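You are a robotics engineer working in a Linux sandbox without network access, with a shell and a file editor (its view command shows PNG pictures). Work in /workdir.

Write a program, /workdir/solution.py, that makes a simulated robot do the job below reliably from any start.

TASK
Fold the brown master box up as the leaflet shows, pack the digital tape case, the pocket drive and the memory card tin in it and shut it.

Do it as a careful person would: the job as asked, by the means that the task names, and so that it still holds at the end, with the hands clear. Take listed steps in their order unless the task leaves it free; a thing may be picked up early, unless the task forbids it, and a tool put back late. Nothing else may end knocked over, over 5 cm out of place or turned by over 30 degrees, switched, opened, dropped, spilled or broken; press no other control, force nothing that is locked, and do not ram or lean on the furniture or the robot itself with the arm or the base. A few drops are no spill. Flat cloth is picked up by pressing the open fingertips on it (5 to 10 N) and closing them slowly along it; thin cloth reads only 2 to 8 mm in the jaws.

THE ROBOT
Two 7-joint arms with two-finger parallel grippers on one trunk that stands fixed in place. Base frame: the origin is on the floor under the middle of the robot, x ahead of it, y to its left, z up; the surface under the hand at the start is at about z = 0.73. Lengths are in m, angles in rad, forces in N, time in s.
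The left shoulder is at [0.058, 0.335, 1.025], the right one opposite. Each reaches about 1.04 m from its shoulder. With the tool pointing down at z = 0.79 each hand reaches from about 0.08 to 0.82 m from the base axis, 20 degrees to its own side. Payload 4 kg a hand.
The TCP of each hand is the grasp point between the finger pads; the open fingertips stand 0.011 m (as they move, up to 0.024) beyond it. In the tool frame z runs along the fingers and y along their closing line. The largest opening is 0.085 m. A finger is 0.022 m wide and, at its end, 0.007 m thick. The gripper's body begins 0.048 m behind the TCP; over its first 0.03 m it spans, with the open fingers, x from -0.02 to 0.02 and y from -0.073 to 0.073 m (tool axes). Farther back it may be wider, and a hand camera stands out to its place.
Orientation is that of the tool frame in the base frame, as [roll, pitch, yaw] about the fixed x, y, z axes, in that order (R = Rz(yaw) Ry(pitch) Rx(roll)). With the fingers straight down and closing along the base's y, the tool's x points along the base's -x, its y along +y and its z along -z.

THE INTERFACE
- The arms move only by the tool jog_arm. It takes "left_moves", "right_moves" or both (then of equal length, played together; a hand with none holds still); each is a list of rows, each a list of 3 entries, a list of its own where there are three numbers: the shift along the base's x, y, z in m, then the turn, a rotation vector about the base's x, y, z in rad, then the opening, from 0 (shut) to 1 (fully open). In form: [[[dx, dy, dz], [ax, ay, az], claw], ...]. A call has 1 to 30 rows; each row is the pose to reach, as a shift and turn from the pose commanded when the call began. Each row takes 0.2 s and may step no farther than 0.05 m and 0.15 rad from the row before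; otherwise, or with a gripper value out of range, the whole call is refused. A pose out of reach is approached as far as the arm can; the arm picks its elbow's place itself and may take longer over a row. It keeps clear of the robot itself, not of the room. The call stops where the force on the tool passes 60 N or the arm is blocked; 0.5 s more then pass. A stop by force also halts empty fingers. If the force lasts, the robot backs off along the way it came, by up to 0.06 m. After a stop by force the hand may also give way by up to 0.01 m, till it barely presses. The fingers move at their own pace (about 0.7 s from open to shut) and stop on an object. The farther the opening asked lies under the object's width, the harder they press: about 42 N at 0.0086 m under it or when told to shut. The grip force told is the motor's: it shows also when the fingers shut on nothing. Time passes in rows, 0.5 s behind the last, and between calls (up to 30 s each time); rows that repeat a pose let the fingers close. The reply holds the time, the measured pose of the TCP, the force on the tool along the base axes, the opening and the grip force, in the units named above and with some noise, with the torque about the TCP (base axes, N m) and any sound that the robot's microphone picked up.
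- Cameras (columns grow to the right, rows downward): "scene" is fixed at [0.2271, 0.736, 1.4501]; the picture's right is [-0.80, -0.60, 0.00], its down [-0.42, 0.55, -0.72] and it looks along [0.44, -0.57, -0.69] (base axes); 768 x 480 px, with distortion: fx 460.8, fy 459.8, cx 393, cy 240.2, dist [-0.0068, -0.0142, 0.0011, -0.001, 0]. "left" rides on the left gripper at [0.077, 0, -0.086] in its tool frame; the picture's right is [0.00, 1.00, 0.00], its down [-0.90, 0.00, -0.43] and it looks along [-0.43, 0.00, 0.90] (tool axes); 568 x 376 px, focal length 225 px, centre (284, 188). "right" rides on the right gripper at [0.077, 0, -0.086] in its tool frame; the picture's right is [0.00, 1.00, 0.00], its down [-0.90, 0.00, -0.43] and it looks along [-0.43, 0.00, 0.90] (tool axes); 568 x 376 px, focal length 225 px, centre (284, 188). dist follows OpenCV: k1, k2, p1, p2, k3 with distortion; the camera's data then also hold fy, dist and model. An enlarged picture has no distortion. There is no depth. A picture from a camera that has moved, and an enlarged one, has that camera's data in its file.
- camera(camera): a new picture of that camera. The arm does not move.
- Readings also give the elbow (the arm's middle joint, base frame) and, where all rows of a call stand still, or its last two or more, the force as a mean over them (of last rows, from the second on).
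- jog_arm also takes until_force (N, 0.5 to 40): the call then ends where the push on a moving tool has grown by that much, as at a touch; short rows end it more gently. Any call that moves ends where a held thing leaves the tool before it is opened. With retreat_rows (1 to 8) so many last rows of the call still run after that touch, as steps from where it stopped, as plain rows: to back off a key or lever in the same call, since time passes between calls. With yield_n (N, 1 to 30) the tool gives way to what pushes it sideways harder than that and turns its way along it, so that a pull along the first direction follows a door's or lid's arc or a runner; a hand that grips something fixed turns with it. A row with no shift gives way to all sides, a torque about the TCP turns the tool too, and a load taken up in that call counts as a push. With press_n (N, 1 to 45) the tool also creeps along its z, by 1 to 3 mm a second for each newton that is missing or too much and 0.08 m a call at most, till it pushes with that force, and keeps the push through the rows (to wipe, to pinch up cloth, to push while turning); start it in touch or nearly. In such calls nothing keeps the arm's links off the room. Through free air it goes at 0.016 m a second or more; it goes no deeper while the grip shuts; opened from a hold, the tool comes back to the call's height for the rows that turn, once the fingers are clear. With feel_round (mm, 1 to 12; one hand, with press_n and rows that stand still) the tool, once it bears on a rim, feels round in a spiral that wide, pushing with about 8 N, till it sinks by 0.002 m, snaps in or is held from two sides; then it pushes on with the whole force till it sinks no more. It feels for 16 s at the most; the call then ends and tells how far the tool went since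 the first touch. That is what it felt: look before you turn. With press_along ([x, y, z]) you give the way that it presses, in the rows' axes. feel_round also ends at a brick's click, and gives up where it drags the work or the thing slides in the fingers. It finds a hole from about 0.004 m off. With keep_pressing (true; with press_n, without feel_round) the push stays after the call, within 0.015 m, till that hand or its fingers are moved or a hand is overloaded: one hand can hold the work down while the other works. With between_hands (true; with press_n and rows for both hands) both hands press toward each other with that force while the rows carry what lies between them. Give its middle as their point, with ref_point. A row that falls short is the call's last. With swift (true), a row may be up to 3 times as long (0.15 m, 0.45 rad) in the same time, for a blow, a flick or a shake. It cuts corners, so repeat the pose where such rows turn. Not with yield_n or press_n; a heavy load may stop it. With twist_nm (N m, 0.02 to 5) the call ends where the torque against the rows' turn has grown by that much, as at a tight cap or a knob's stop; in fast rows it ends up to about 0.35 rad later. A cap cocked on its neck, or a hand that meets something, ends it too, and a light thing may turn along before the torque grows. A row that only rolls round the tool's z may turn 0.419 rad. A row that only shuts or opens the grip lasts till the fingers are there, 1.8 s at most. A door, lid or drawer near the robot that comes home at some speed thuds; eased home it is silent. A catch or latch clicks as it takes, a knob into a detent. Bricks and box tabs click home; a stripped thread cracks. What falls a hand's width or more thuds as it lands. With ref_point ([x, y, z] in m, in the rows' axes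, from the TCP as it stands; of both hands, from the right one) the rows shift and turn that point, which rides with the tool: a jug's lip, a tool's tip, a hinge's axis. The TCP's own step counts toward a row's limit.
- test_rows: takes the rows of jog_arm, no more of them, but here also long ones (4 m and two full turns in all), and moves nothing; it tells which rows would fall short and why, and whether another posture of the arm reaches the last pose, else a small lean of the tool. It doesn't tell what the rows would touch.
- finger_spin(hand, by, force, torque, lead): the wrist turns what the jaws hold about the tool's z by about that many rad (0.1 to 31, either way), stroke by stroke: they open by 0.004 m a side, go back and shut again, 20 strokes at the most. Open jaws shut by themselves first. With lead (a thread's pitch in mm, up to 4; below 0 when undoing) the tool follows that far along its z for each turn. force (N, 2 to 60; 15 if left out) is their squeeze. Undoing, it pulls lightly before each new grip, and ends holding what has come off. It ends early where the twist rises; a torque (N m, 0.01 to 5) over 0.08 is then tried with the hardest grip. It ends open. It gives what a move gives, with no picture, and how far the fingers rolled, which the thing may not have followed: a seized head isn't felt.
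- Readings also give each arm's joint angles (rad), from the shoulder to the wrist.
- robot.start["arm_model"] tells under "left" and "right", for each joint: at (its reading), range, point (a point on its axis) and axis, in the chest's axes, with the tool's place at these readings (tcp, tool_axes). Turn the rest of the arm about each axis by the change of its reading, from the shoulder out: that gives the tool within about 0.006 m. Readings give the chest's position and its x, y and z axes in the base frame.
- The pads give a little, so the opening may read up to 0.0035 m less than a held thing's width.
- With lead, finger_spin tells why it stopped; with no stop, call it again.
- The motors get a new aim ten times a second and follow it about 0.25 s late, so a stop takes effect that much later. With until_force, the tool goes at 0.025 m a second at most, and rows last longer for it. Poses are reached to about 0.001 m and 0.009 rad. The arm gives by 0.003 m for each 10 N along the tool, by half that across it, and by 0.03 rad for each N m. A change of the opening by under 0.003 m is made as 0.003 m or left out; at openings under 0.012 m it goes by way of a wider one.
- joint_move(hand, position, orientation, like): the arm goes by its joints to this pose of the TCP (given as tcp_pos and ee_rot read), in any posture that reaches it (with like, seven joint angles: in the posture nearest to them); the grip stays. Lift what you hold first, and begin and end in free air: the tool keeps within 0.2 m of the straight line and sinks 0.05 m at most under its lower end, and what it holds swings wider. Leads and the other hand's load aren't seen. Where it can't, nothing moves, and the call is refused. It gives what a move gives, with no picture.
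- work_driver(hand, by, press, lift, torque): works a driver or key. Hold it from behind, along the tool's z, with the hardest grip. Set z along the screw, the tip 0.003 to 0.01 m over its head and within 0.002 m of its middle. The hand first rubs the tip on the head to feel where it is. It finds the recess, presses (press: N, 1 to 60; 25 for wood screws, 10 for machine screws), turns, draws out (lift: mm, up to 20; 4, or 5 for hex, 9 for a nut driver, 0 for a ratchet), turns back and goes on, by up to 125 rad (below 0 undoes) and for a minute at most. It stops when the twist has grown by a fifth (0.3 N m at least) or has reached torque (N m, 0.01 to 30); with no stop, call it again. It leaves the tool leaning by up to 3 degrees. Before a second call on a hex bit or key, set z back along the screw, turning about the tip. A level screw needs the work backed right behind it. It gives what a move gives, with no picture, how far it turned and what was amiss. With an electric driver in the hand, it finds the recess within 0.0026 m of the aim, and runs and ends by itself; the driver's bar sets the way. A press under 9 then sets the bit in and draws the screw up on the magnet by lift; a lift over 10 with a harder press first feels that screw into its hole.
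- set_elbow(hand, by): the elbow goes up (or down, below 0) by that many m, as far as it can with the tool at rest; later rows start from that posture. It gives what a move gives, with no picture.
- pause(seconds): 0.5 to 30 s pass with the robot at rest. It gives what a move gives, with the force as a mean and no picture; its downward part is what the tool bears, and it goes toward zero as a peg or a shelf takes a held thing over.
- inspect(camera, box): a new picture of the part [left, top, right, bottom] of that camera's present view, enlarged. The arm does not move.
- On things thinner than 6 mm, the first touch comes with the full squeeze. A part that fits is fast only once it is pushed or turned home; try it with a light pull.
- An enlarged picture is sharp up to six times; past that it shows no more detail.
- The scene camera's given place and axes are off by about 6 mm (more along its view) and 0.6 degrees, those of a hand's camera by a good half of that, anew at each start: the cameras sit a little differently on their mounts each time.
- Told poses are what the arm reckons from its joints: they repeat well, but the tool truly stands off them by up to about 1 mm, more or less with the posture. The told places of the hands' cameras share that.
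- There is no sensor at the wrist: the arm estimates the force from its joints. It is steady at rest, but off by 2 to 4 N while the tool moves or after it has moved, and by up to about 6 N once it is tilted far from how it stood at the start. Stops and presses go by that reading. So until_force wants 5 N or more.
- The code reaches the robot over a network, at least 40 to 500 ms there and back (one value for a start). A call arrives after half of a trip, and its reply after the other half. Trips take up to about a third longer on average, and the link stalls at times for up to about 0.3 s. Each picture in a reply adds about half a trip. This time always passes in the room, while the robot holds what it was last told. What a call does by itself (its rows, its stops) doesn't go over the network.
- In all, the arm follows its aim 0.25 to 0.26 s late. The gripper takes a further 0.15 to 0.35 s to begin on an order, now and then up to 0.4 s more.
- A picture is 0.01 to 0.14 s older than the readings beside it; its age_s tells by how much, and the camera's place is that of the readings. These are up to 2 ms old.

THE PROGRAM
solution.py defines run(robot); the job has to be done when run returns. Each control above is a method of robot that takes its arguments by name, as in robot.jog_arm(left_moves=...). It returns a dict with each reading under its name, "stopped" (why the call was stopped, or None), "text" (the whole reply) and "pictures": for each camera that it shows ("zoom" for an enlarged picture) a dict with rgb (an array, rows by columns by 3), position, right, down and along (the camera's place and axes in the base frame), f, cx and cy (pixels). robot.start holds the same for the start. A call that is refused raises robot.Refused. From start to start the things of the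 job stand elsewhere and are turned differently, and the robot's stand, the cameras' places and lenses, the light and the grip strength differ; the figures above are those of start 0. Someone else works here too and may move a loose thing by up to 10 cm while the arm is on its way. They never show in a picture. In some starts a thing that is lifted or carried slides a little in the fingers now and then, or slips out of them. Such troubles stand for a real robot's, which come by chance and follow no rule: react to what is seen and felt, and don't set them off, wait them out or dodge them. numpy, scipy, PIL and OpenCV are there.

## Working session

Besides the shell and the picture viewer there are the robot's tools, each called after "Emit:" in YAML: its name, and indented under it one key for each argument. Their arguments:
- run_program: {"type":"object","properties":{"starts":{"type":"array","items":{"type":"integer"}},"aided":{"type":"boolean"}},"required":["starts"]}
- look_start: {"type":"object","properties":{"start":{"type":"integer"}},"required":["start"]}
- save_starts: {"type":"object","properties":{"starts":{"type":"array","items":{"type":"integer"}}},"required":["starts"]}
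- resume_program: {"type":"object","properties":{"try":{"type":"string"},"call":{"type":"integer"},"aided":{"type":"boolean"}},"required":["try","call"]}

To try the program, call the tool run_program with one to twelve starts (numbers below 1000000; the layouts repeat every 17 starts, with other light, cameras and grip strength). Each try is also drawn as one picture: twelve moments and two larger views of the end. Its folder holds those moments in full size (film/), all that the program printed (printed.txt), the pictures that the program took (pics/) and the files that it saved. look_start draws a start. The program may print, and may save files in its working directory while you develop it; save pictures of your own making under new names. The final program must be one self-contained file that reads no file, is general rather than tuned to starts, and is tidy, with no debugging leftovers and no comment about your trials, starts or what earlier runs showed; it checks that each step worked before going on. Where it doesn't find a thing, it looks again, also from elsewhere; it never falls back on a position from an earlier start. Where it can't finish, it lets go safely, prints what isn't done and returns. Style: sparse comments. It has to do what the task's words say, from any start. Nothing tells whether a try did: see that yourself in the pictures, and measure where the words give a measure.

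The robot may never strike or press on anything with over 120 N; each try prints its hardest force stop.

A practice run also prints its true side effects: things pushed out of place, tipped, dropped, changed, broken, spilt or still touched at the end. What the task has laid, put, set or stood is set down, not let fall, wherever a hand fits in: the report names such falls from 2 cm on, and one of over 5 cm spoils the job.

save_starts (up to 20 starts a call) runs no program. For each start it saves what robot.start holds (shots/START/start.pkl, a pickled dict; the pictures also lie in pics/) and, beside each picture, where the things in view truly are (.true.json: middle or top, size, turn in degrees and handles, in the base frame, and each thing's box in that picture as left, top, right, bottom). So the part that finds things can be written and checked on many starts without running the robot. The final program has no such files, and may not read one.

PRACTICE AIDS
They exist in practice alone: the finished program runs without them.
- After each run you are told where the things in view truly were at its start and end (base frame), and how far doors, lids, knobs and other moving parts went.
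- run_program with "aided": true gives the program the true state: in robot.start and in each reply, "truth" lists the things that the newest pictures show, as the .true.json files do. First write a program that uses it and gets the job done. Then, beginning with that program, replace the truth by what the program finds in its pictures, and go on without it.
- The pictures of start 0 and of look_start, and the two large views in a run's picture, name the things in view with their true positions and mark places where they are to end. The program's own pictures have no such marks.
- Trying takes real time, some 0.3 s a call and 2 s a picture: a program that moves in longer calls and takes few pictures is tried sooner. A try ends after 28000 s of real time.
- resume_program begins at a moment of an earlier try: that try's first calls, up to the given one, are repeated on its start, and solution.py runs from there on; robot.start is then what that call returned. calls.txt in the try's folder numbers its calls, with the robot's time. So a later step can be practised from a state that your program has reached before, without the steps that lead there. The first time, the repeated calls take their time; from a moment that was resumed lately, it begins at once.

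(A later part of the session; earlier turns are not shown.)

```bash
cd /workdir && ls && wc -l src/* && cat dev/build.sh && tail -30 solution.py
```

```text
__pycache__
dev
keep
pics
runs
shots
solution.py
src
start0
v
  175 src/a_head.py
   99 src/b_arms.py
  279 src/c_vision.py
  823 src/d_job.py
   21 src/e_run.py
 1397 total
#!/bin/bash
# build.sh 'python body of run' [state file]
cd /workdir; cat src/a_head.py src/b_arms.py src/c_vision.py src/d_job.py dev/hooks.py $X > solution.py
if [ -n "$2" ]; then echo "STATE='$(cut -d' ' -f2 $2)'" >> solution.py; echo "resume at call $(( $(cut -d' ' -f1 $2) + $(grep -c '^[0-9]' $(dirname $2)/calls.txt) - $(cat $(dirname $2)/ncalls.txt) ))"; else echo "STATE=None" >> solution.py; fi
printf 'def run(robot):\n    %s\n' "$1" >> solution.py; python -m py_compile solution.py
    job.arms.move_both=mb
def offgrip(job,spy):
    # first pick of each item is off-centre along its length
    pick=job.pick; seen=set(); k=[22,-25,18]
    def p(place,grip):
        if spy.tag not in seen and grip.plain:
            seen.add(spy.tag); x,y,_=place.world((k[int(spy.tag[-1])],0,0)); place=Frame(x,y,place.yaw,place.z)
        return pick(place,grip)
    job.pick=p
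def dropper(spots):
  def f(job,spy):
    carry=job.carry; seen=set()
    def c(grip,*path,**o):
        if spy.tag not in seen and grip.plain and o.get('hold')==1:
            seen.add(spy.tag); p=path[0].copy(); s=spots[int(spy.tag[-1])]
            if s:
                p[:2]=job.box.world((*s[:2],0))[:2]; p[5]+=s[2]
                carry(grip,p,hold=1); job.arms.move(RIGHT,shifted(job.arms.aim[RIGHT],opening=grip.size+8),hold=4); print(' DROP',end='')
        return carry(grip,*path,**o)
    job.carry=c
    find=job.find
    def fi(item):
        r=find(item); t=spy.T[item.name]; e=job.box.local(np.array(t['centre'])*1e3)
        print('',np.round(e).astype(int),'%.0f'%t['yaw'],r[1] and (r[1].yaw,r[1].along,r[1].play),end=''); return r
    job.find=fi
  return f
def lb(job,spy): job.last_bent='back'
STATE='800495e32a0000000000007d94288c066572726f7273947d94288c046c656674948c166e756d70792e5f636f72652e6d756c74696172726179948c0c5f7265636f6e7374727563749493948c056e756d7079948c076e6461727261799493944b0085944301629487945294284b014b09859468078c0564747970659493948c02663894898887945294284b038c013c944e4e4e4affffffff4affffffff4b00749462894348528fa567b903f63fa9e7beba1f4106c03e0678676ff0fd3ff6d03d353c5975bf535cb6f9964cad3f7c21def2750eb1bf4de844bbd158c9bf79013375b644f33f10c747eabebfe5bf947494628c05726967687494680668094b008594680b87945294284b014b09859468138943487e873680742fc13f276d094a56faf7bf97bd0f392289ea3f8e798bc781e5bebf72907032329cd33ffa1edfb3d41bd0bf5240839d9412e43fb8a195714740f2bfb412f15b83e0f93f947494628c057363656e6594680668094b008594680b87945294284b014b0985946813894348fcda68a964f72040e49e96fc3c2e1140424073fac1ca0bc0f3502be433d5dfbf1f89341c49f1b6bf5b7a2512c3d1b2bf92fe134b24995ebfb994cea0f72633bf70b30103dd6740bf94749462758c07686f6c64696e67948f948c04656467659468048c067363616c617294939468108c02663894898887945294284b0368144e4e4e4affffffff4affffffff4b0074946243080000000000807c4094869452948c06706c61636573945d942828682a682d430800000000000081409486945294682a682d430800000000008061409486945294682a682d430800000000000000009486945294474086f80000000000749428682a682d43080000000000f07f409486945294682a682d430800000000008050409486945294682a682d43080000000000e056c09486945294474086f80000000000749428682a682d4308991cd2dca30c82409486945294682a682d4308f06d3d2d4aaf4f409486945294682a682d430818e0a2157c6a56409486945294474086e800000000007494658c0361696d947d94286803680668094b008594680b879452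94284b014b078594682d894338b14be4726af680406899db1cab6174400000000000548e402bbfc9ab475aaebffc8203e5fbb62d4018db168d290169400000000000405540947494626818680668094b008594680b87945294284b014b078594682d8943386afac03e9e128240acdc6c15328a50403333333333878a40159005ef351b08c04f4aa614a8e2913f440f9735419556c0000000000040554094749462758c03626f78947d94288c017894682a682d4308886b6e85ddfd804094869452948c017994682a682d430875b5a654c224574094869452948c0379617794682a682d4308a5e71f5dea83d5bf94869452948c017a94474086d000000000008c06616e676c6573947d94288c0462617365944700000000000000008c0566726f6e7494682a682d430852cf9b36639f564094869452948c03746f7094682a682d43082884dff305a3554094869452948c05696e6e657294682a682d4308000000000080574094869452948c046261636b94682a682d430820fa53bf774c1d4094869452948c036c6964944700000000000000008c04666c617094682a682d4308449662fcd973494094869452948c03746162944affffffff86944700000000000000008c0473696465944affffffff8694682a682d43086d3e849624b0564094869452948c0477696e67944affffffff8694682a682d4308fbb6cf92d9f7564094869452948c03656172944affffffff4affffffff8794682a682d4308a0be89ac2d3f5640948694529468934affffffff4b018794682a682d43080000000000405540948694529468874b01869447000000000000000068894b018694682a682d43081f4c0601db2756409486945294688e4b018694682a682d4308bf1c3d0015be5640948694529468934b014affffffff8794682a682d43080000000000405640948694529468934b014b018794682a682d4308563d6404bd155540948694529475758c04726f6f6d94680668094b008594680b87945294284b014dc624859468108c02753194898887945294284b038c017c944e4e4e4affffffff4affffffff4b007494628942c624000089504e470d0a1a0a0000000d4948445200000190000001070800000000a5b74feb00002000494441547801ecc1ad9a65611324d4888c140804023102316204028140201008c40844ddffb56466f0eef3d7a7faecde555d5ddddf798a5a8b2ff8f64cf8826fcf842ff8f64cf8826fcf842ff8f64cf8826fcf842ff8f64cf8826fcf842ff8f64cf8826fcf842ff8f64cf8826fcf842ff8f64cf8826fcf842ff8f64cf8826fcf842ff8f64cf8826fcf842ff8f64cf8826fcf842ff8f64cf8826fcf842ff8f64cf8826fcf842ff8f64cf8826fcf842ff8f64cf8826fcf842ff8f64cf8826fcf842ff8f64cf8826fcf842ff8f64cf8826fcf842ff8f64cf8826fcf842ff8f64cf8826fcf842ff8f64cf8826fcf842ff8f64cf8826fcf842ff8f64cf8826fcf842ff8f64cf8826fcf842ff8f64cf8826fcf842ff8f64cf8826fcf842ff8f64cf8826fcf842ff8f64cf8826fcf842ff8f64cf8826fcf842ff8f64cf8826fcf842ff8f64cf8826fcf842ff8f64cf8826fcf842ff8f64cf8826fcf842ff8f64cf8826fcf842ff8f64cf8826fcf842ff8f64cf8826fcf842ff8f64cf8826fcf842f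f8f64cf8ffe2184910dffe1ac3366ef8df718c24b8c1b74fe70d6ce386ff0f8e910417053e93611b8f4882f8ff89692fb08d1bfedf384612244311c4e7f006b6f1882488139220be2ecff4d8866ddcf0ffc2319220234221e2334c7b816d3c2209e28424b8c197e49e9e191bb671c3ff13c748820c852214f8639ee9b10ddb784412c409497051e00b9a9ee9e9b1611b37fc3f708c2418a1088592f843eee999b1611b8f488238210992a108e2ab71f5f44ccf18b671c3ff1dc748828a506843fc91e9999e1e1bb6f1882488139220234221e26b716fa667dab08d1bfe6f384612110a859492f0275c3d3dd333866d3c2209e28424c8502842812fa5bbab7b7a7a06b671c3ff15c74842a188d4920a7c9c7b333dd3866d3c2209e2842418a1088514f842a6ab979ae969d8c60dff1b8e71518496d492c4877577754f4fcfc0361e91047142125484420a25f165b87aa95e66da0b6ef85f718c648442a9259519f8a8e9eaa5667a1ab6f1882488139288502874427c1553d5d54bf5f48c6ddcf07fc131920a6d52ca45f820572fd5cb4c7bc1232e382309852232a49484afa26be9aede4cdbc60dff0b8e91a19052529ee183a6aaab97eae919db78c405675c1421456a4905be0657d7a6bbab7b7a6cdcf07fc63146e824af888fe95abaab37d3b6f1880bce484628b4492d497c0953d575d22733c60dff271c6368c93bc4c7d4597757f7f4d87844062e482aa4506a496506be84aea5bb4e7a19e386ff238e452895f7021fe2baea9319e31183b82043a193947211be843aebae4d57cfe086ff038e49cad7840f71dde9658c470ce2821152482929cff015b8aeba6bd3ddb861e210950ff02153f7ba7a068f2270c5d0455e115f80eb4ed7a68d2be258eec08774bdd6dd7824e22a429bbc437c0153f7baba165c11c772073ea41eb4f1330a37522895f7025f40d76bdd5d852be258eec047b8aeba6ef0b3c40db5e46bc217500fda852be25052f9001fe1bad375860349e5037c01b50337c4a14c49f99af01153f7baba161cc91df8026a076e884349e5037c44d76bdd5d8523b9035f40edc00d712c77e023ea41bb702477e00ba81db8218ee50e7c44edc0a1dc812fa076e08638963bf011b5034792ca07f8026a076e8863b9031f513b70245352be267c01f5a05db8228ee50e7c44edc0915c94ca7b812fa0ebb5eeaec215712c77e0236a078ee499f20ef1054cddebea5a70451ccb1df888da812379a3bc22be00d79dae335c11c772073ea276e048eec057e0baeaba68172e8863b9031f513b702477e04ba8b3ae8b5e5c38238ee50e7c44edc091dc812fa16be9bae8eae9aec219712c77e0236a078ee40e7c0953d575d59b5a70461ccb1df888da8123b9035f82ebaa37758633e258eec047d40e1cc91df81aeaacbbabeb0a67c4b1dc818fa81d38923bf035742ddd55d575d12e9c10c772073ea276e048eec0d730555d575d6738238ee50e7c44edc091dc81af61ea5e57d78233e258eec047d40e1cc91df81aba5eebee2a9c11c772073ea276e048eec0d7500fda289c10c772073ea276e048eec0d7503b70411c4a2a1fe0236a078ee40e7c0db50317c4a14c49f99af011b503477207be86da810be2502e4ae5bdc047d40e1cc91df81aea41bb70461cca33e51de2035c575d3738923bf035d459d7452f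2e9c1087f24679457c80eb4ed7190e24950ff025b8aebabbaaab6bc119712877e023a6ee75752d389029295f13be04d79dded48233e250de28af880fe87aadbbab702017a5f25ee04b98bad7d5d35d8533e2509e29ef101f500fda850379a6bc437c095daff5e2c219712817a5f25ee0036a078ee4a254de0b7c09f5a05db8200e654acad7840fa81d389229295f13be02d755d70dae884349e5037c40edc091a4f201be02d79dae335c11c772073ea01eb40b477207be82a97b5d5d0bae8863b9031f500fda8523b9035f41d76bdd5d852be258eec007d40e1cca1df80aea411b850be258ee0060d8c61949106fa81d3892543ec057503b70431c4a2a7f262fb08d3392e006076a078e644acad784afa076e086389454fecc1bd8c619497011895faa1d38928b52792ff015d40edc10c7f2817a6cc336ce4882640415f895da812379a6bc437c05b50337c4b17ce099b1611b67244146301441ecab1d389237ca2be22ba807edc215712c7fa69e1e1bb6714612646c142276d50e1cc91df8126a076e884349e56b9ee919c336ce4882110c852214d8533b702477e04ba81db8210e654aca3bd1d3336dd8c61949508c50844249eca81d38923bf025d40edc10873225e51df7f4f40c6ce38c2422a80885166c4882f8a176e048eec097503b70431c4a2a5fe9a9999e866d9c918418a15048496c48821b9cd50e1cc91df8126a076e8863f95a744df74c7bc1191741a18894841392e022129bda8123b9035f42edc00d712c5f736fa6676ce38c640415a1258913922019410596da8123b9035f42edc05512c7f2b5eeae9eee69db3823294628949270461264044311046a078ee40e7c09b50357491ccb57a2ab4fa6c7c61919418536499c9104191b31c8ae4738923bf025d48376e18a3896afb897ea9eee19e38c110c8594927041128c602822b8d4231cc91d784a866d2c2441bca9ebb55e5cb8208ee53df574f5c518678c4527495c9004c50845900c753dc091dc81a7e30d6c6321096e7068ea5e574f77152e886379cf333d5dd59b199c4530b4642671451211542c6444b01ee048eec053f1156c6321095e80f815d79dde54b50b67c4b1bca39e762fd5d5d38d333142a9cc0cdc908418a10892a1a0eb6738923bf04ca67d01db5848826480240892201eb9aefaa4aabbab70461ccb3b9e69774f77552fc68682a45c841fb8080a516084c8e8fa098ee40e3c0fcff4d8c6d8b08d8524c82048822009022441dcabb3eeaeeeaeaeae6a174e8863f9837a7a96de54b50b9b049527b84332828a05540419ac9fe048eec0d3704fcf8c8db1611b0b499041900441120448821b5cb8aefa6abaab70421ccb1f30ddd39e5ea6bb0a1779867b24c508514484c80875bd8623b903cf627aa6a7c786c7b08d85241801900441120448828b0267ae3bbd996eb40b1be258fe30dd3d3deeeee96e172ef204af901154884128042a02b574dde048eec09370f5f44ccf181ec3361692a00890044112044882642882d84cddebeae96e03282cc4b1bc89ee9eee99e9e96e17ae725118f718c150449054042214aab3ae331cc91d780eeecdf44c1bf6c03616928820401204491020093222142296aed77a71e182389637ee9e5ec6d3dd2edc644a82718fb1281864840885225c675d5d0b8ee40e3c87eeaeeee9e919d803db58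4842244012044910200932148a5000a807edc215712cafd43dbd9971b70b3f249539837b110c89415211a42224d4557757e148eec05398ae5e6aa6a7e1332c5c0402244190040192608422145200b50337c4b1bc424f6fa61bedc2bdcc8c6edc1323144132146484428afaa15d38923bf00c5cbd542f33ed0b2c242308802408922040125484420a25513b70431ccbab9ede4c771b855732d3ddc60f14a460901122a99042d975078772079ec15475f5523d3de3332c244502e0029004019288502874c2da811be2585e707a33ddedc24f32d5edc20f094a8c00434186421bd41d1cca1d78065d4b77f566da36c6c642469000b8005c009084421119524aaa1db8210e259527eecd74b70b3fcb44bbf04a5210112132420a291575078772079e419d7577754f8f0d8fb1308281850bc00500174548915a52533f6ba370411ccb33f566badb850799edc24f1214200518bac8ae1f702877e009b8aefa64c6f0180b238258c800c00500c9088536a925eab5eeaec215712ccfd0cb74b70b8f922e3c4a801211a14d2e5d57edc291dc812730555d57bd8c81192c110c626110001958482aa4506a4965d6bdaeae0557c4b13ceb65badb851d89c2bea4002994ca8debacbbab7020a97c80ff3c577755d74557cf006e2c6204360c0260100b190a9da494cbd40f5d67b8228ee509bb7bbadb853d59f89504a825cf589baeae0540a2b027a9255f13fef3a6aaababba2eba1b401ba02062138185412c8c90424a4979e2bae8bac115712c4f5c3dddedc207249557aaa56bd30640187b282994ca7b81ffbcaea5bbaaba2eda000a48503811b14460c3d0455eb01ee18a3896275dbdb8f021f983aabb36dd8d235268937788ffbc3aebeeaaea3ac34512064061236213a14dfec0fa59bb70411ccb4d7457b50b1f9377a6365d3d832311baca2be23fce75d5dd555d5d0bae120520b1a170228552f94368ea95eeaec205712c37eee9aec207e51dd7d2cb1847185a424a497986ff3cd79deeaaeeaec29ec409b5e40f926877dd74752db8208ee5a29eee76e16392ca1b579fcc18471821854e52ca45f8cf9bbad7d555edc281a4f2076548b03d75d5d5b5e08238960b7b71e1833225e505baab7b7a6c1c21432129945a529981ffbcaed7babb0a87f2074991226ca3eba6bbab70411ccb0555edc247e5a2549eb037d3b67184a4420a6d524b12ff79f5a05d389457526803d806ea4ebb70411ccb65baabf06179a6dca8aba7676ce308c90885a4482da9c0e7306ce38a248877ab1d3896670a49a15418b601d43d5c11c73233badb850fcb1b65e674cfb4171ce1a2082932a494843f66d886611b5724c10ddea576e0582eda844e68d8c6527770451ccb4c77bbf071f98a677a1ab6718424148ac8d009f147bc816d18b67145125c14788fda816399526813524a18d8c6a67ec015712c53dd2efc817c453d3d03db384212110a85a450121f66f802b661d8c61549900c45106fab1d38969414ba4a376c63a1eb0657c4b14cb40b7f225ff34c1bb6718424a808851452e0430c2fb08db10ddb306ce38a24c88850887853edc01b9292429bcc8c692f58c8a92b5c11c732db853f92afa9670cdb3842128c5084420afc3e6fe005b6e1b1611b866d5c9104190a4528f0967ad02ebc21292994ca94a2676c6321d975812be25866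15fe4852f98ac7866d1c210932148a50e0b718b6e10dbcc0363c366cc3b08d2b92608422144ae20d5daf757715de92d4922965a2a76d63e15227edc205712ce9c21f492a5fd1d8b08d232441468442c4bb195e601bdec00b6cc31ec3360cdbb822092a42a10d716cea5e5757b50b6f492a53a94cb9a7c7c64286a6aababb0a17c4b144e10fe5cf68c3368e9004c95004f10e866dc0f002db30c68617d886d1866d18b6714512110a85949270cc75a7bbaa1717de922929534a77f78cb13042515d5d0b2e88bf2e1fc0b08d2324c14581377903db80e105b6618c0d2fb00d6306b661d8c615492814915a528123eea54ebabbaaaba7bb5d784352994a253ddd3dc6c29084dab40b67c45f978f0cdb384212dce098af601b30bcc0360c8fe105b661b8611bf0822b2e8ad0925a9238d0ddd53dd54b55f5a6aa5d784ba6a4ccf478aa67b04468e9aa5e5c3821feba7c24d8c61192200e18b6015fc1366078816d181ec30b6cc3f07801bce08a648442a9259519f8b5e9eaa5a67ba6baa7eb0c6f4a2a373de35eb0482169aa67dc553821feb6a4f201fe8837b00d7883b1611b30bcc0360c7be005b601db631bf0822b920a6d52ca45f825572fd59be9e965ba36785b9eb07b8caa36404921b9ba1ba8c209f1b7654acad7840ff3156c03c6d8181bb601c30b6cc3b007b6e105b03db6018c8d2b3214524aca8d92f895a9eaeaa57abaa737e35af0b63c99ee19a0aa80a4a410abaa0da0b021feb2a43295ca7b810f306cc357b00d1863c363d8060c2fb00dc367f00278191b80c7b862844ef24499815f70755775579f4c4f57cfb8abf0b6dcc03ddd00aa00242585ba165c117f59a6a44c29ef10bfc91bd806c636c6866dc0f0181ec3366078816dc017f002606c8f01788c2b86963c9172117e61aababaaabbab7bba67aabbd12ebc2d1700d3dd065058929202b5e08af8bb92ca542a53525e11ef67f802b6018f8db1611b303c863db00d18b6e105f0053036008f3dc63283ab08a57223e5197ea16be9aeaabe1857b5517887ccc4a6da85aba4a4a80557c4df95292953ca4c49798677316cc3b08db10ddb80c786c7b00d18f6c01ed806e0055e002f181bf01880c798c1e2c695a4dc487945ecabb3eeaeaadecca0aaf02e99d8a8abf0435222aa0a57c45f9554a65299923253ca45788be105b661d886c7866dc01ec363d8060c7be033005ee005c0d8f018f018cb0cdcd8b47146e5467987d8e5baeaeeaaae9e6ea00aef92d850edc29da4a0aec215f157654aca94325352a652998123dec00b6cc3b00d8f0ddb80d1863db00d18fe018017606c001ec363003358dc401b9bc2592e4ae5bdc02ed79deeaa5e0c147e4366155e4950a8c215f1372595a954a6a4cc9432a5247ecd6e2ff002db306cc31ec33660ccc01ed806e03b58c6063c06e0313003c08d4d1b28dccb9494af09bba6ee757555bbf07b922efc241355b822fea64c499952664aca542a33f06bd39eb10d2fb00dc3368c366c03861b3e03e00b8c8dc563c0632c33801b4b1b9bc24f92ca07d8d5f55a7757e137250a3f4b00852be22f4a2a53a94c499929654a49fc8a677a3c63c30b6cc3b00d6306b601c3e30b005e30363cc6e23180192c6e006d2c857df94049eca907edc2a723fe9ea4964c293325652a9519f815f7f46c6c78816d18b661b8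611b80edf11996b1e1313cc66606801b9b3680c281bc519e2833b0a776e0f3117f4d52522895292933a54c29895f989ee9e9f18ce105b661d886e1f102c0f6d8c6d8583c86c7c00c366e2c6d6c0a6fc833e589948bb0a776e0f3117f47029414da64a6a44ca53203bf30ddd3333de336bcc0360cdb80edb10dc0cbd8f0188bc7c00ce0c6491b4be15d72512a37529e614fedc0e723fe86040548a1abcc9432a524f64df7744fcfb467e005b6012f80edb18d656c8fe1313633801b401b2785f7cb94941b29af881db5039f8ff87c090a2222b4092925652a9519d8e7eae9eee9e919376cc30be005f03236168f3d0666b07103680328fcb6a472a3bc526660473d68173e1df1c912a0204680a125749252a694c42ef7c9d44c4fa3bdc00be005c0d81e63f11833801b276d00858fc945a9bc502ec28eaed77a310a9f8cf85c49016204838c90425228b5a43203fbbabbbaa7a67ba63d631b5e008c0dc0638fb199811b401b27858fcb949417ca33ec98bad7d5d38d36ee14fe1cf1a9921211c18820190a49a14d6a4962d774f552d3ddd3336edbc0d8003c06e03166b071036d00853f96545e28af8847ae3bbd9971e34ebbf0c788cf949414602c0c920a2924456a490576b97aa9de4cf7b4676cc063001e6399811b276da0f039f24c798778e4baea8bf10c7e70b781c29f213e515252888c6004838c50488a0c292561df5475f5523ddd3d3d9e31e03196192c6ea08d93c2a7c945a9bc17d85167dd5dddd33d8bf1c374036d14fe04f18932a590828ca01824152145864e887d5d4b77f5c974cf62003358dcd8b481c267cb9494af093bba96eeea93e9f18c71e39e811bedc21f203e4f52995a488a110c42a1880c49a1247ea1cebabbbaa797f10c0037366d6c0a7f4152f9003ba6aaab97eae99ef68c8d9be93166dcedc2c7119f26a925530a328282880885425248815f705df5d58c1b4b1b9bc2df933bb0c3d54bf5667ac66d1b373d638fa7bb8dc27b250af788cf9294144aa514a42046808a504821057ec575a737d38d3696c2df9637ca2b62c774f552d33dd39eb18d2bf7d89ee9e946bb702f0bbf9228dc233e495252689329428ca0c0084528a4c02f4dddebeae96ea3f04fe499f20eb1a7bbab7b6aa6a7d15e70356d7bdcdd33ee76e1872cec492c840b7788cf919414ba4a44500c92a1508402bfd6f55a2f2efc23b92895f7027bdc27d3d3336ed8c68567ecf174f778badb85ab44e1670980c2a65df881f80c094a0a6d424a29284630c888508838500fda857f255352be26ec72f5744fcfb467601b176edb33d33d333ddd6d144e12859f25054004e0aec20fc427480a5268133a494630224886228823b503ff4c52f900fba67b7aa667dc866d5c4cc3e3eee971774f37da38a10b77120b25021100aada851be2b7240a0f921223b40949a194c45818241538563bf0efe40325b16f7aa6a7c733866d9c79066e774f7b7a9971e3a20a37090a8b140083e8a50a37c46f49baf093a4a460680949a14d4604231824f186da817f276f9427ca0cfc827b7a36366ce3cc6dccf4f42cbd8c677056edc255264400112218747555bb7045fc8ea4aaf05a52522822a49014922225450445e26db503ff4e9e294fa45c845ff14c8f676cd8c6d98cd1d333edeee99ec53899ee365038c9cc08000c05c8e8aa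eeaec215f13b3251857b094a0a490c85a4901419528a22f11eb503ff4e2e4ae546ca33fcdab4676cc3364e3cb67ba6a7ddddd3e31963e39e6ea05dd8e422028c104857557757e18af81d99a8c249e28482145a820a292445864e88f7a91df8773225e546ca2be2d7ecf602db38f1d8333d3dd3d33ded191b9be99e81bb8d0290270019225d27edc215f11b9242153649e1448cd0261685a4c890144ae29d6a07fe9da472a3bc5266e08837b08d93b1ddd3333dddd3336edbd874f718d38d76017906920ad4156e88df90a96e1790a0446c22185a42a222a4c8901452e0bd6a07fea15c94ca0be522bcc5b08d8d97e9999e9eee99f68c6d2cee9eb17bc6dd06a83c2119d175851be2fd924a771ba02005368c450a49844211a9251578b77ad02efc3b9992f2427986f7b33d333d3d53333d8df682a5a7c79e1e4f371649b92189bac10df17e9912bab18811221646301402174568492d49bc57d76bdd5d857f27a9bc505e11bfc33d3dd33d3d3de3866d00ee69db3d333d832542a95c88ae1bdc10ef96542666b044301458c8081200c90885524b2a33f05e53f7baba16fc4379a6bc43fc16cff4744fcfb467601bc0f48c3d3dee1e636168c9a5eb07dc10ef95d412632c8c455848d858482ab4492917e1bd5c77ba36edc2bf938b52792ff09ba67b7aa667dc866dc0336dcfb4a7678c85113ac9ae1f7043bc57a614ca311646304400eeb1b190a19052529ee1bd5c57ddb5e9ee2afc3b9992f235e1774dcff4f478c6b00db8a7e19ea5c7c64286424a45ddc10df1a6c409952909c6424650e199ee196361844ef28a78af3aebae4d57d7827f27a97c80dfe69e9e8d0ddbc0f40c66da3d6d1b0b498516d41ddc106f4850389194291a0b4991d39eee1e636168c93bc47b752ddd75d275867f286f9457c46ff34c8f676cd88667dae869f78c6d2c242314caae3bb821de9009119b08a552c64232dcd3e3ee9ec112a154de0bbcd754759d74dde01fca33e51de203a63d631bb6e19eb17b96f682858b2214750f37c41b3233021b8696241692ddd33d333ddd5824e56bc27bb9ba1ee01fca45a9bc17f808bbbdc036a6c79e69f7346c63210985c2f5431b289c116fc845c4c2086db0d07d369eee3640e503bc5bedc03f9429295f133ec61b789919bb67a667601b0b494428baaeba1b68174e886349e582850c859404e0aaeacd8cbb5d40eec0bbd58376e1df492a1fe0e30c2f3df6f42c6dd8c6421254b02eba7a06ee7661431ccb9494290024155a80a94d574f37da052077e0ddba5eebee2afc43b9037f68da9e4dcf18b6b19004235c67bd8c510b4e8863b9289501908c5028d975d18b51587207de6dea5e57d7827f2877e04fd99e9e991e1bb6b1900419b5e99319d70627c4b13c53125c1421b97e68173649e503bc9beb4ed719fea1dc814f30ed9e191bb6b19004e9aaeaeeea9e9ea9139c10c7f20624a15044d73d6c925af235e1dd5c575d17edc2bf933bf0193cd3631bb6b1900459d55dbd99ee3ac309712c7f20890805ea156c32a5502aef05deafceba2ebabb0aff4eeec0e798f602db584882d3d54bf574d7154e88637927082aa2eb152c49656a937788f7eb5aba2ebaba16fc3bb9039fc41bd8c64212e8a57a533fe0843896f70446a0eeb5b1504ba64ef28a78bfa9eabaea3ac33f93543ec02732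6c63210977f5525df770421ccb5744c6d40fdd8d1329944a4929294f8220decb75d575837f25a9255f13fe9aeeaeae9fe08438963f21eba6ab677012a14da69694324512dce06d5eea11fe85044049a154de0bbc8b611b0b4910efe2baeabac109712c7fe6baea658c13862e32b52441125c1478cbb497ae9fe16f4b00140029b4c93bc49bbc816d2c24c10ddee4bad3b5691736c4b1fc99eba44f668c13464821a5a454120049900c4510473cd3631b5dafb40b7f4f62a100884084aef28a78cbb417d8c642125c1478cbd4bdae9eee2a6c886379a33c612ddd5dddd363e3840c854e5232169220234221e2d7dcd33363c3ae1fbabb0a9f2f71466111810880a125a49494677883677a6cc336169220198a208e75bdd68b0b1be2589e29afa2aabb7a336d1b272415522825da5848820c852214f895e9999e1e1bb6a7cebaba167cbe4c9c8900220006c108297492522ec231f7f4ccd8b08d8524c8885008c4917ad02e9c10c772512a7fe8eaa57a7ac6364e48462824056c632109462842a124f6b97a7aa6670cdb706dba36edc2a7cb4c9c440060100c820c85a4506a4965060e4dcff4f4d8b08d8524c8502802dce0576a07ce88639992f21ebaab9799f682132e8ae002db5848828a506843ec716fa667dab00db8ba6bd3dd55f85c095099d830083008324052218536a9258923d33d3dd333866d2c24c1084588e0a2c02fd40e9c11c792cad7d44bcdf4346ce384240880246c6321890885424a49d8d3ddd53d3d3d03db58a696aeae059f2a29400b16060132c0b30885a4482da9c091e99eeee999366c6321092a421104c95004b1ab76e08c78433e70754f4fcfc03636866d2c2461f5bbe21300000481494441541b0b492814915a528147d3d54bcdf4346c63e3aaae337ca6a444442809800c807714214586949270c4d5d3ddd3d333b08d852422140a1264442844eca91d3823de900fd8ddd3336dd806a6d15eb090846d2c5c14a125b524f133572fd5cb4c7bc1595de11325250518920070017f804211193a210eb84fa6667a1ab6b19084421141820c852214d8513b7046bc211fa8a7677ac6b0bb67da33b6b190846d2c2423144a2da9ccc0cfa6aaab97eae919dbb8a80b7c9ea4a410192111e0029e21484428149242491ce9eeea9e9aee99f682858b221424c108452894c4a3da8133e20df9c8333d3df674574fcfb86d632109db58482ab4492917e1675d4b77f566da36aeea0c9f262929a4204321800b48224804092a4221851438325dbdd474f7f48c6d2c242314e2022a42a10df1a01eb40b27c41bf2917a7a66aabb7a33ed191b0b19181b0b190a2925e5197e5667dd5dddd363e3a64ef06932a5d04252218224b82048300846284221058eb87aa9de4cf7b46d2c241552802422140a2925e141d76bdd5d8513e20db9c3335d9beeaeeee9f18cb130088fb13042277945bce6baea9319e38aaeaa76e1932495a94d90110a900417300806418642110a1c9aaaae5eaaa7bba7c7c6428642224842a188d4920afc6cea5e57d78213e25852f900aeab3e99c5581884c758185af20ef1da54755df532c61563babb0a9f245352a6140a52115cc0050c820c9011a11071c8d55dd55d7d32dd33c6c208290470518496d492c44f5c77bace7042bc2177c075a797f10c96080033582294ca7b81d7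ba96ae8bae9ec15584baaa5df81449652a955a0885b8800bc8001920198a208e4d5557577577754f2f632c0c2d04484628945a5299819fb8aeba6e7042bc217760ea5e57cfb8b18800dc5824e56bc26b75d675d1ddb89284eeaec2a7c8949429652a84080549700119e085026fe95abaabaaaf66b04468014052a14d4ab9083fab1d3821de903bd0f55a77a30d50d8b4012a1fe015d755d7451b6754a6ba167c86a43295ca949422151124b880f7f0a63aebeeaaeacd746391420a006428a4949467f859edc009f186dc817ad0460189b30272075e71dde93ac359fe7fadc10172e3300c034090c0ff5f0c5a27a597d472389336e9aec8845dc3f80312498994c429329911880971879f18beab2abb5c47550d204826034064f24677810b3fa9612c8117d4801bd8a981cde1b37279c21705a7aab2f107345194484a62463233101362c14f0d9f54d9350d030a92892992934e0217e55d55d958022fa80137b053039bf2aeaa6cfca7a0044ff89c825a2889a4c49c18880981df387c562ebb863129c8c094495167898bc367e5f28425f0821a70031b05f5041b3fa961dc69825d03303e2491d4424a22a5486622f06be55d55d9b851100b49ed888be193f2172c8117d4801b385370d28ed8b881074d5155808dcf282851d4424a14154cbcc34f6a185f8425a827b818be2b3f6009bca006dcc089826452d45962e3061e34b18e03b6f11989a444ea86944805dee206366ae0ca0d2c8117d4801bf8a620995c7412d8b881072de318760de3239a284a24754329f11e37b05103576e60f907827dea6c762cbe9d0000000049454e44ae42608294749462752e'
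def run(robot):
    job,spy=drive(robot,[lb]+STEPS[12:13],STATE)
```

```bash
cd /workdir && cat src/a_head.py src/b_arms.py
```

```text
"""Folds the mailer box by its leaflet, packs the three masters and shuts it.

Lengths are in mm and angles in degrees, except at the robot's interface. The box frame has its origin on
the table under the middle of the base, X across the box and Y from the front wall toward the lid.
"""
import re

import cv2
import numpy as np
from scipy.spatial.transform import Rotation

LEFT, RIGHT = "left", "right"
EX, EY, EZ = np.eye(3)
DOWN = np.diag([-1.0, 1.0, -1.0])
SHOULDER = {LEFT: np.array([58.0, 335.0, 1025.0]), RIGHT: np.array([58.0, -335.0, 1025.0])}
WRIST_BEHIND_TCP, WRIST_REACH = 310.0, 722.0
ELBOW_OUT = [-0.2, 0.55, -0.8, 1.45, 0.4, 1.35, 2.5]
FULL_OPENING = 85.0
TABLE_Z = 730.0
CARD = 3.0


class Failed(Exception):
    pass


def unit(angle):
    return np.array([np.cos(np.radians(angle)), np.sin(np.radians(angle))])


def turn(vector):
    return Rotation.from_rotvec(np.radians(vector)).as_matrix()


def turn_of(matrix):
    return np.degrees(Rotation.from_matrix(matrix).as_rotvec())


def yawed(angle):
    c, s = unit(angle)
    return np.array([[c, -s, 0], [s, c, 0], [0, 0, 1]])


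def wrapped(angle, period=360):
    return (angle + period / 2) % period - period / 2


def mirrored(half):
    return half + [(-x, y) for x, y in reversed(half)]


def blank_panels():
    """name: (parent, point on the crease, direction away from the crease, outline in the flat blank)"""
    panels = {
        "base": (None, (0, 86.5), (0, -1), mirrored([(96.5, 86.5), (96.5, -86.5)])),
        "front": ("base", (0, -86.5), (0, -1), mirrored([(98.5, -86.5), (98.5, -140.2)])),
        "top": ("front", (0, -140.2), (0, -1), mirrored([(97, -140.2), (95, -146.7)])),
        "inner": ("top", (0, -146.7), (0, -1), mirrored([(93.8, -146.7), (91, -198.5)])),
        "back": (None, (0, 86.5), (0, 1), mirrored([(97, 86.5), (97, 140.2)])),
        "lid": ("back", (0, 140.2), (0, 1), mirrored([(93, 140.2), (93, 301.3)])),
        "flap": ("lid", (0, 301.3), (0, 1), mirrored([(87.5, 301.3), (76, 347.5)])),
    }
    side = [(96.5, -83.5), (149, -83.5), (149, 83.5), (96.5, 83.5)]
    ear = [(99.5, 83.5), (148.3, 83.5), (148.3, 123.3), (138.3, 143.3), (99.5, 143.3)]
    wing = [(92, 147), (101, 148.5), (109.5, 154), (119, 164), (129, 178), (137.5, 195), (137.5, 279.5), (92, 296.4)]
    for sx in (-1, 1):
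        panels["tab", sx] = ("inner", (0, -198.5), (0, -1),
                             [(sx * x, y) for x, y in ((36, -198.5), (71, -198.5), (70, -201.5), (37, -201.5))])
        panels["side", sx] = ("base", (sx * 96.5, 0), (sx, 0), [(sx * x, y) for x, y in side])
        panels["wing", sx] = ("lid", (sx * 91.5, 0), (sx, 0), [(sx * x, y) for x, y in wing])
        for sy in (-1, 1):
            panels["ear", sx, sy] = (("side", sx), (0, sy * 83.5), (0, sy), [(sx * x, sy * y) for x, y in ear])
    return panels


PANELS = blank_panels()


def outline_samples(outline, spacing=5.0):
    """Points along an outline, and the outline's direction at each."""
    corners = np.array([(*c, CARD / 2) for c in outline])
    points, along = [], []
    for a, b in zip(corners, np.roll(corners, -1, 0)):
        length = np.linalg.norm(b - a)
        n = max(1, round(length / spacing))
        points += [a + (b - a) * (i + 0.5) / n for i in range(n)]
        along += [(b - a) / length] * n
    return np.array(points), np.array(along), corners


SAMPLES = {name: outline_samples(panel[3]) for name, panel in PANELS.items()}


class Frame:
    """A place and heading on the table."""

    def __init__(self, x, y, yaw, z=TABLE_Z):
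        self.x, self.y, self.yaw, self.z = x, y, yaw, z

    def world(self, point):
        return np.asarray(point) @ yawed(self.yaw).T + (self.x, self.y, self.z)

    def local(self, point):
        return (np.asarray(point) - (self.x, self.y, self.z)) @ yawed(self.yaw)

    def distance(self, other):
        return np.hypot(self.x - other.x, self.y - other.y)

    def hand(self, tip, yaw, opening=0.0, lean=(0, 0), finger=None):
        """The hand's pose with its fingertips' middle at tip, or else the pad's end of the finger that lies
        toward the direction finger. lean is how far the hand's body leans toward X and Y."""
        pose = np.array([0, 0, 0, *(yawed(self.yaw)[:2, :2] @ lean), yaw + self.yaw, opening], float)
        axes = tool_axes(pose)
        side = 0 if finger is None else np.sign(axes[:, 1] @ yawed(self.yaw) @ (*finger, 0))
        pose[:3] = self.world(tip) - axes @ (0, side * opening / 2, finger_reach(opening))
        return pose


class Box(Frame):
    """The box as last seen: its frame and the angle of each crease ("base" is how far it is rocked back)."""

    def __init__(self, x, y, yaw, z=TABLE_Z, angles=None):
        super().__init__(x, y, yaw, z)
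        self.angles = dict(angles or {name: 0.0 for name in PANELS})

    def changed(self, steps):
        box = Box(self.x, self.y, self.yaw, self.z, self.angles)
        for name, step in steps.items():
            if name in PANELS:
                box.angles[name] += step
            else:
                setattr(box, name, getattr(box, name) + step)
        return box

    def placements(self):
        placed = {None: (yawed(self.yaw), np.array([self.x, self.y, self.z]))}
        for name, (parent, point, out, _) in PANELS.items():
            axes, origin = placed[parent]
            if self.angles[name]:
                bend = cv2.Rodrigues(np.radians(self.angles[name]) * np.array([out[1], -out[0], 0.0]))[0]
                crease = np.array([*point, CARD / 2])
                axes, origin = axes @ bend, origin + axes @ (crease - bend @ crease)
            placed[name] = axes, origin
        return placed


# A hand's pose is [x, y, z of the TCP, lean toward x, lean toward y, yaw (unwrapped), opening].
def tool_axes(pose):
    return turn((-pose[4], pose[3], 0)) @ yawed(pose[5]) @ DOWN


def finger_reach(opening):
    """How far the fingertips stand beyond the TCP."""
    return np.sqrt(57.15 ** 2 - (opening / 2 - 5.7) ** 2) - 32.67


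def shifted(pose, shift=(0, 0, 0), opening=None):
    return np.array([*(pose[:3] + shift), *pose[3:6], pose[6] if opening is None else opening])


def wrist_offset(hand, pose):
    return pose[:3] - WRIST_BEHIND_TCP * tool_axes(pose)[:, 2] - SHOULDER[hand]


def in_reach(hand, pose):
    return np.linalg.norm(wrist_offset(hand, pose)) < WRIST_REACH


def raised(hand, pose, height):
    """The pose lifted, and drawn toward the shoulder where the arm would be too short."""
    x, y, z = wrist_offset(hand, pose) + height * EZ
    pull = max(0, 1 - np.sqrt(WRIST_REACH ** 2 - z * z) / np.hypot(x, y))
    return shifted(pose, (-pull * x, -pull * y, height))


class Arms:
    """Turns paths of poses into rows, and keeps the last reading."""

    def __init__(self, robot):
        self.robot = robot
        self.reading = robot.start
        self.aim = {hand: np.zeros(7) for hand in SHOULDER}
        self.offset = {hand: np.zeros(3) for hand in SHOULDER}
        self.clicks = 0
        for hand in SHOULDER:
            self.aim[hand][6] = min(self.width(hand), FULL_OPENING)
            self.settle(hand)

    def pose(self, hand):
        axes = Rotation.from_euler("xyz", self.reading[hand + "_ee_rot"]).as_matrix()
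        up = -axes[:, 2]
        lean = up[:2] * np.degrees(np.arccos(np.clip(up[2], -1, 1))) / max(np.linalg.norm(up[:2]), 1e-9)
        flat = turn((-lean[1], lean[0], 0)).T @ axes @ DOWN
        yaw = self.aim[hand][5] + wrapped(np.degrees(np.arctan2(flat[1, 0], flat[0, 0])) - self.aim[hand][5])
        place = np.multiply(self.reading[hand + "_tcp_pos"], 1000) + self.offset[hand]
        return np.array([*place, *lean, yaw, self.aim[hand][6]])

    def settle(self, hand):
        """Counts further moves from where the hand really stands."""
        self.aim[hand] = self.pose(hand)

    def force(self, hand):
        return np.array(self.reading[hand + "_force"])

    def width(self, hand):
        return self.reading[hand + "_gripper_width"] * 1000

    def note(self, reading):
        self.reading = reading
        self.clicks += str(reading.get("heard") or "").count("click")

    def wait(self, seconds):
        self.note(self.robot.pause(seconds=seconds))

    def untwist(self, hand):
        """Brings an arm with its hand in free air into the posture that the paths are made for: elbow out."""
        joints = np.array(self.reading[hand + "_joint angles"])
        if joints[1] > 0 > joints[2] and joints[6] > 1.5:
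            return
        place = [0.5, 0.2 if hand == LEFT else -0.2, 1.03]
        try:
            self.note(self.robot.joint_move(hand=hand, position=place, orientation=[np.pi, 0, np.pi], like=ELBOW_OUT))
        except self.robot.Refused as trouble:
            print(f"The {hand} arm keeps its posture: {trouble}")
            return
        self.aim[hand][5] = 0
        self.settle(hand)

    def move(self, hand, *path, **options):
        return self.move_both({hand: path}, **options)

    def move_both(self, paths, step=45.0, hold=0, carrying=False, **options):
        """Returns None, or why the move ended early: "touch", "slip", "reach" or "blocked"."""
        hands = list(paths)
        last = np.array([self.aim[hand] for hand in hands])
        rows = []
        for i in range(max(map(len, paths.values()))):
            goal = np.array([paths[hand][min(i, len(paths[hand]) - 1)] for hand in hands])
            change = goal - last
            swing = np.linalg.norm(change[:, 3:5], axis=1) + np.abs(change[:, 5])
            n = int(np.ceil(max(np.linalg.norm(change[:, :3], axis=1).max() / step, swing.max() / 8, 1) - 1e-6))
            rows += [last + change * (j + 1) / n for j in range(n)]
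            last = goal
        rows += [last] * hold
        while rows:
            start = np.array([self.aim[hand] for hand in hands])
            batch = rows[:30]
            wide = [i for i, row in enumerate(batch) if np.abs(row - start)[:, 3:6].sum(1).max() > 165]
            batch = batch[:max(1, wide[0])] if wide else batch
            moves = {hand + "_moves": [self.row(start[k], row[k]) for row in batch] for k, hand in enumerate(hands)}
            self.note(self.robot.jog_arm(**moves, **options))
            stopped = self.reading["stopped"] or ""
            short = any("reach" in key for key in self.reading)
            found = re.search(r"row (\d+)", stopped)
            done = min(int(found.group(1)), len(batch)) if found else len(batch)
            for k, hand in enumerate(hands):
                self.aim[hand] = batch[done - 1][k].copy()
                if stopped or short:
                    self.settle(hand)
            if "left the tool" in stopped and not carrying:
                return self.move_both({hand: [row[k] for row in rows[done - 1:]] for k, hand in enumerate(hands)},
                                      step=step, **options)
            if stopped or short:
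                return ("slip" if "left the tool" in stopped else "touch" if "as was asked" in stopped
                        else "blocked" if stopped else "reach")
            rows = rows[len(batch):]
        return None

    @staticmethod
    def row(start, pose):
        spin = np.radians(turn_of(tool_axes(pose) @ tool_axes(start).T))
        return [((pose[:3] - start[:3]) / 1000).tolist(), spin.tolist(), float(np.clip(pose[6] / FULL_OPENING, 0, 1))]
```

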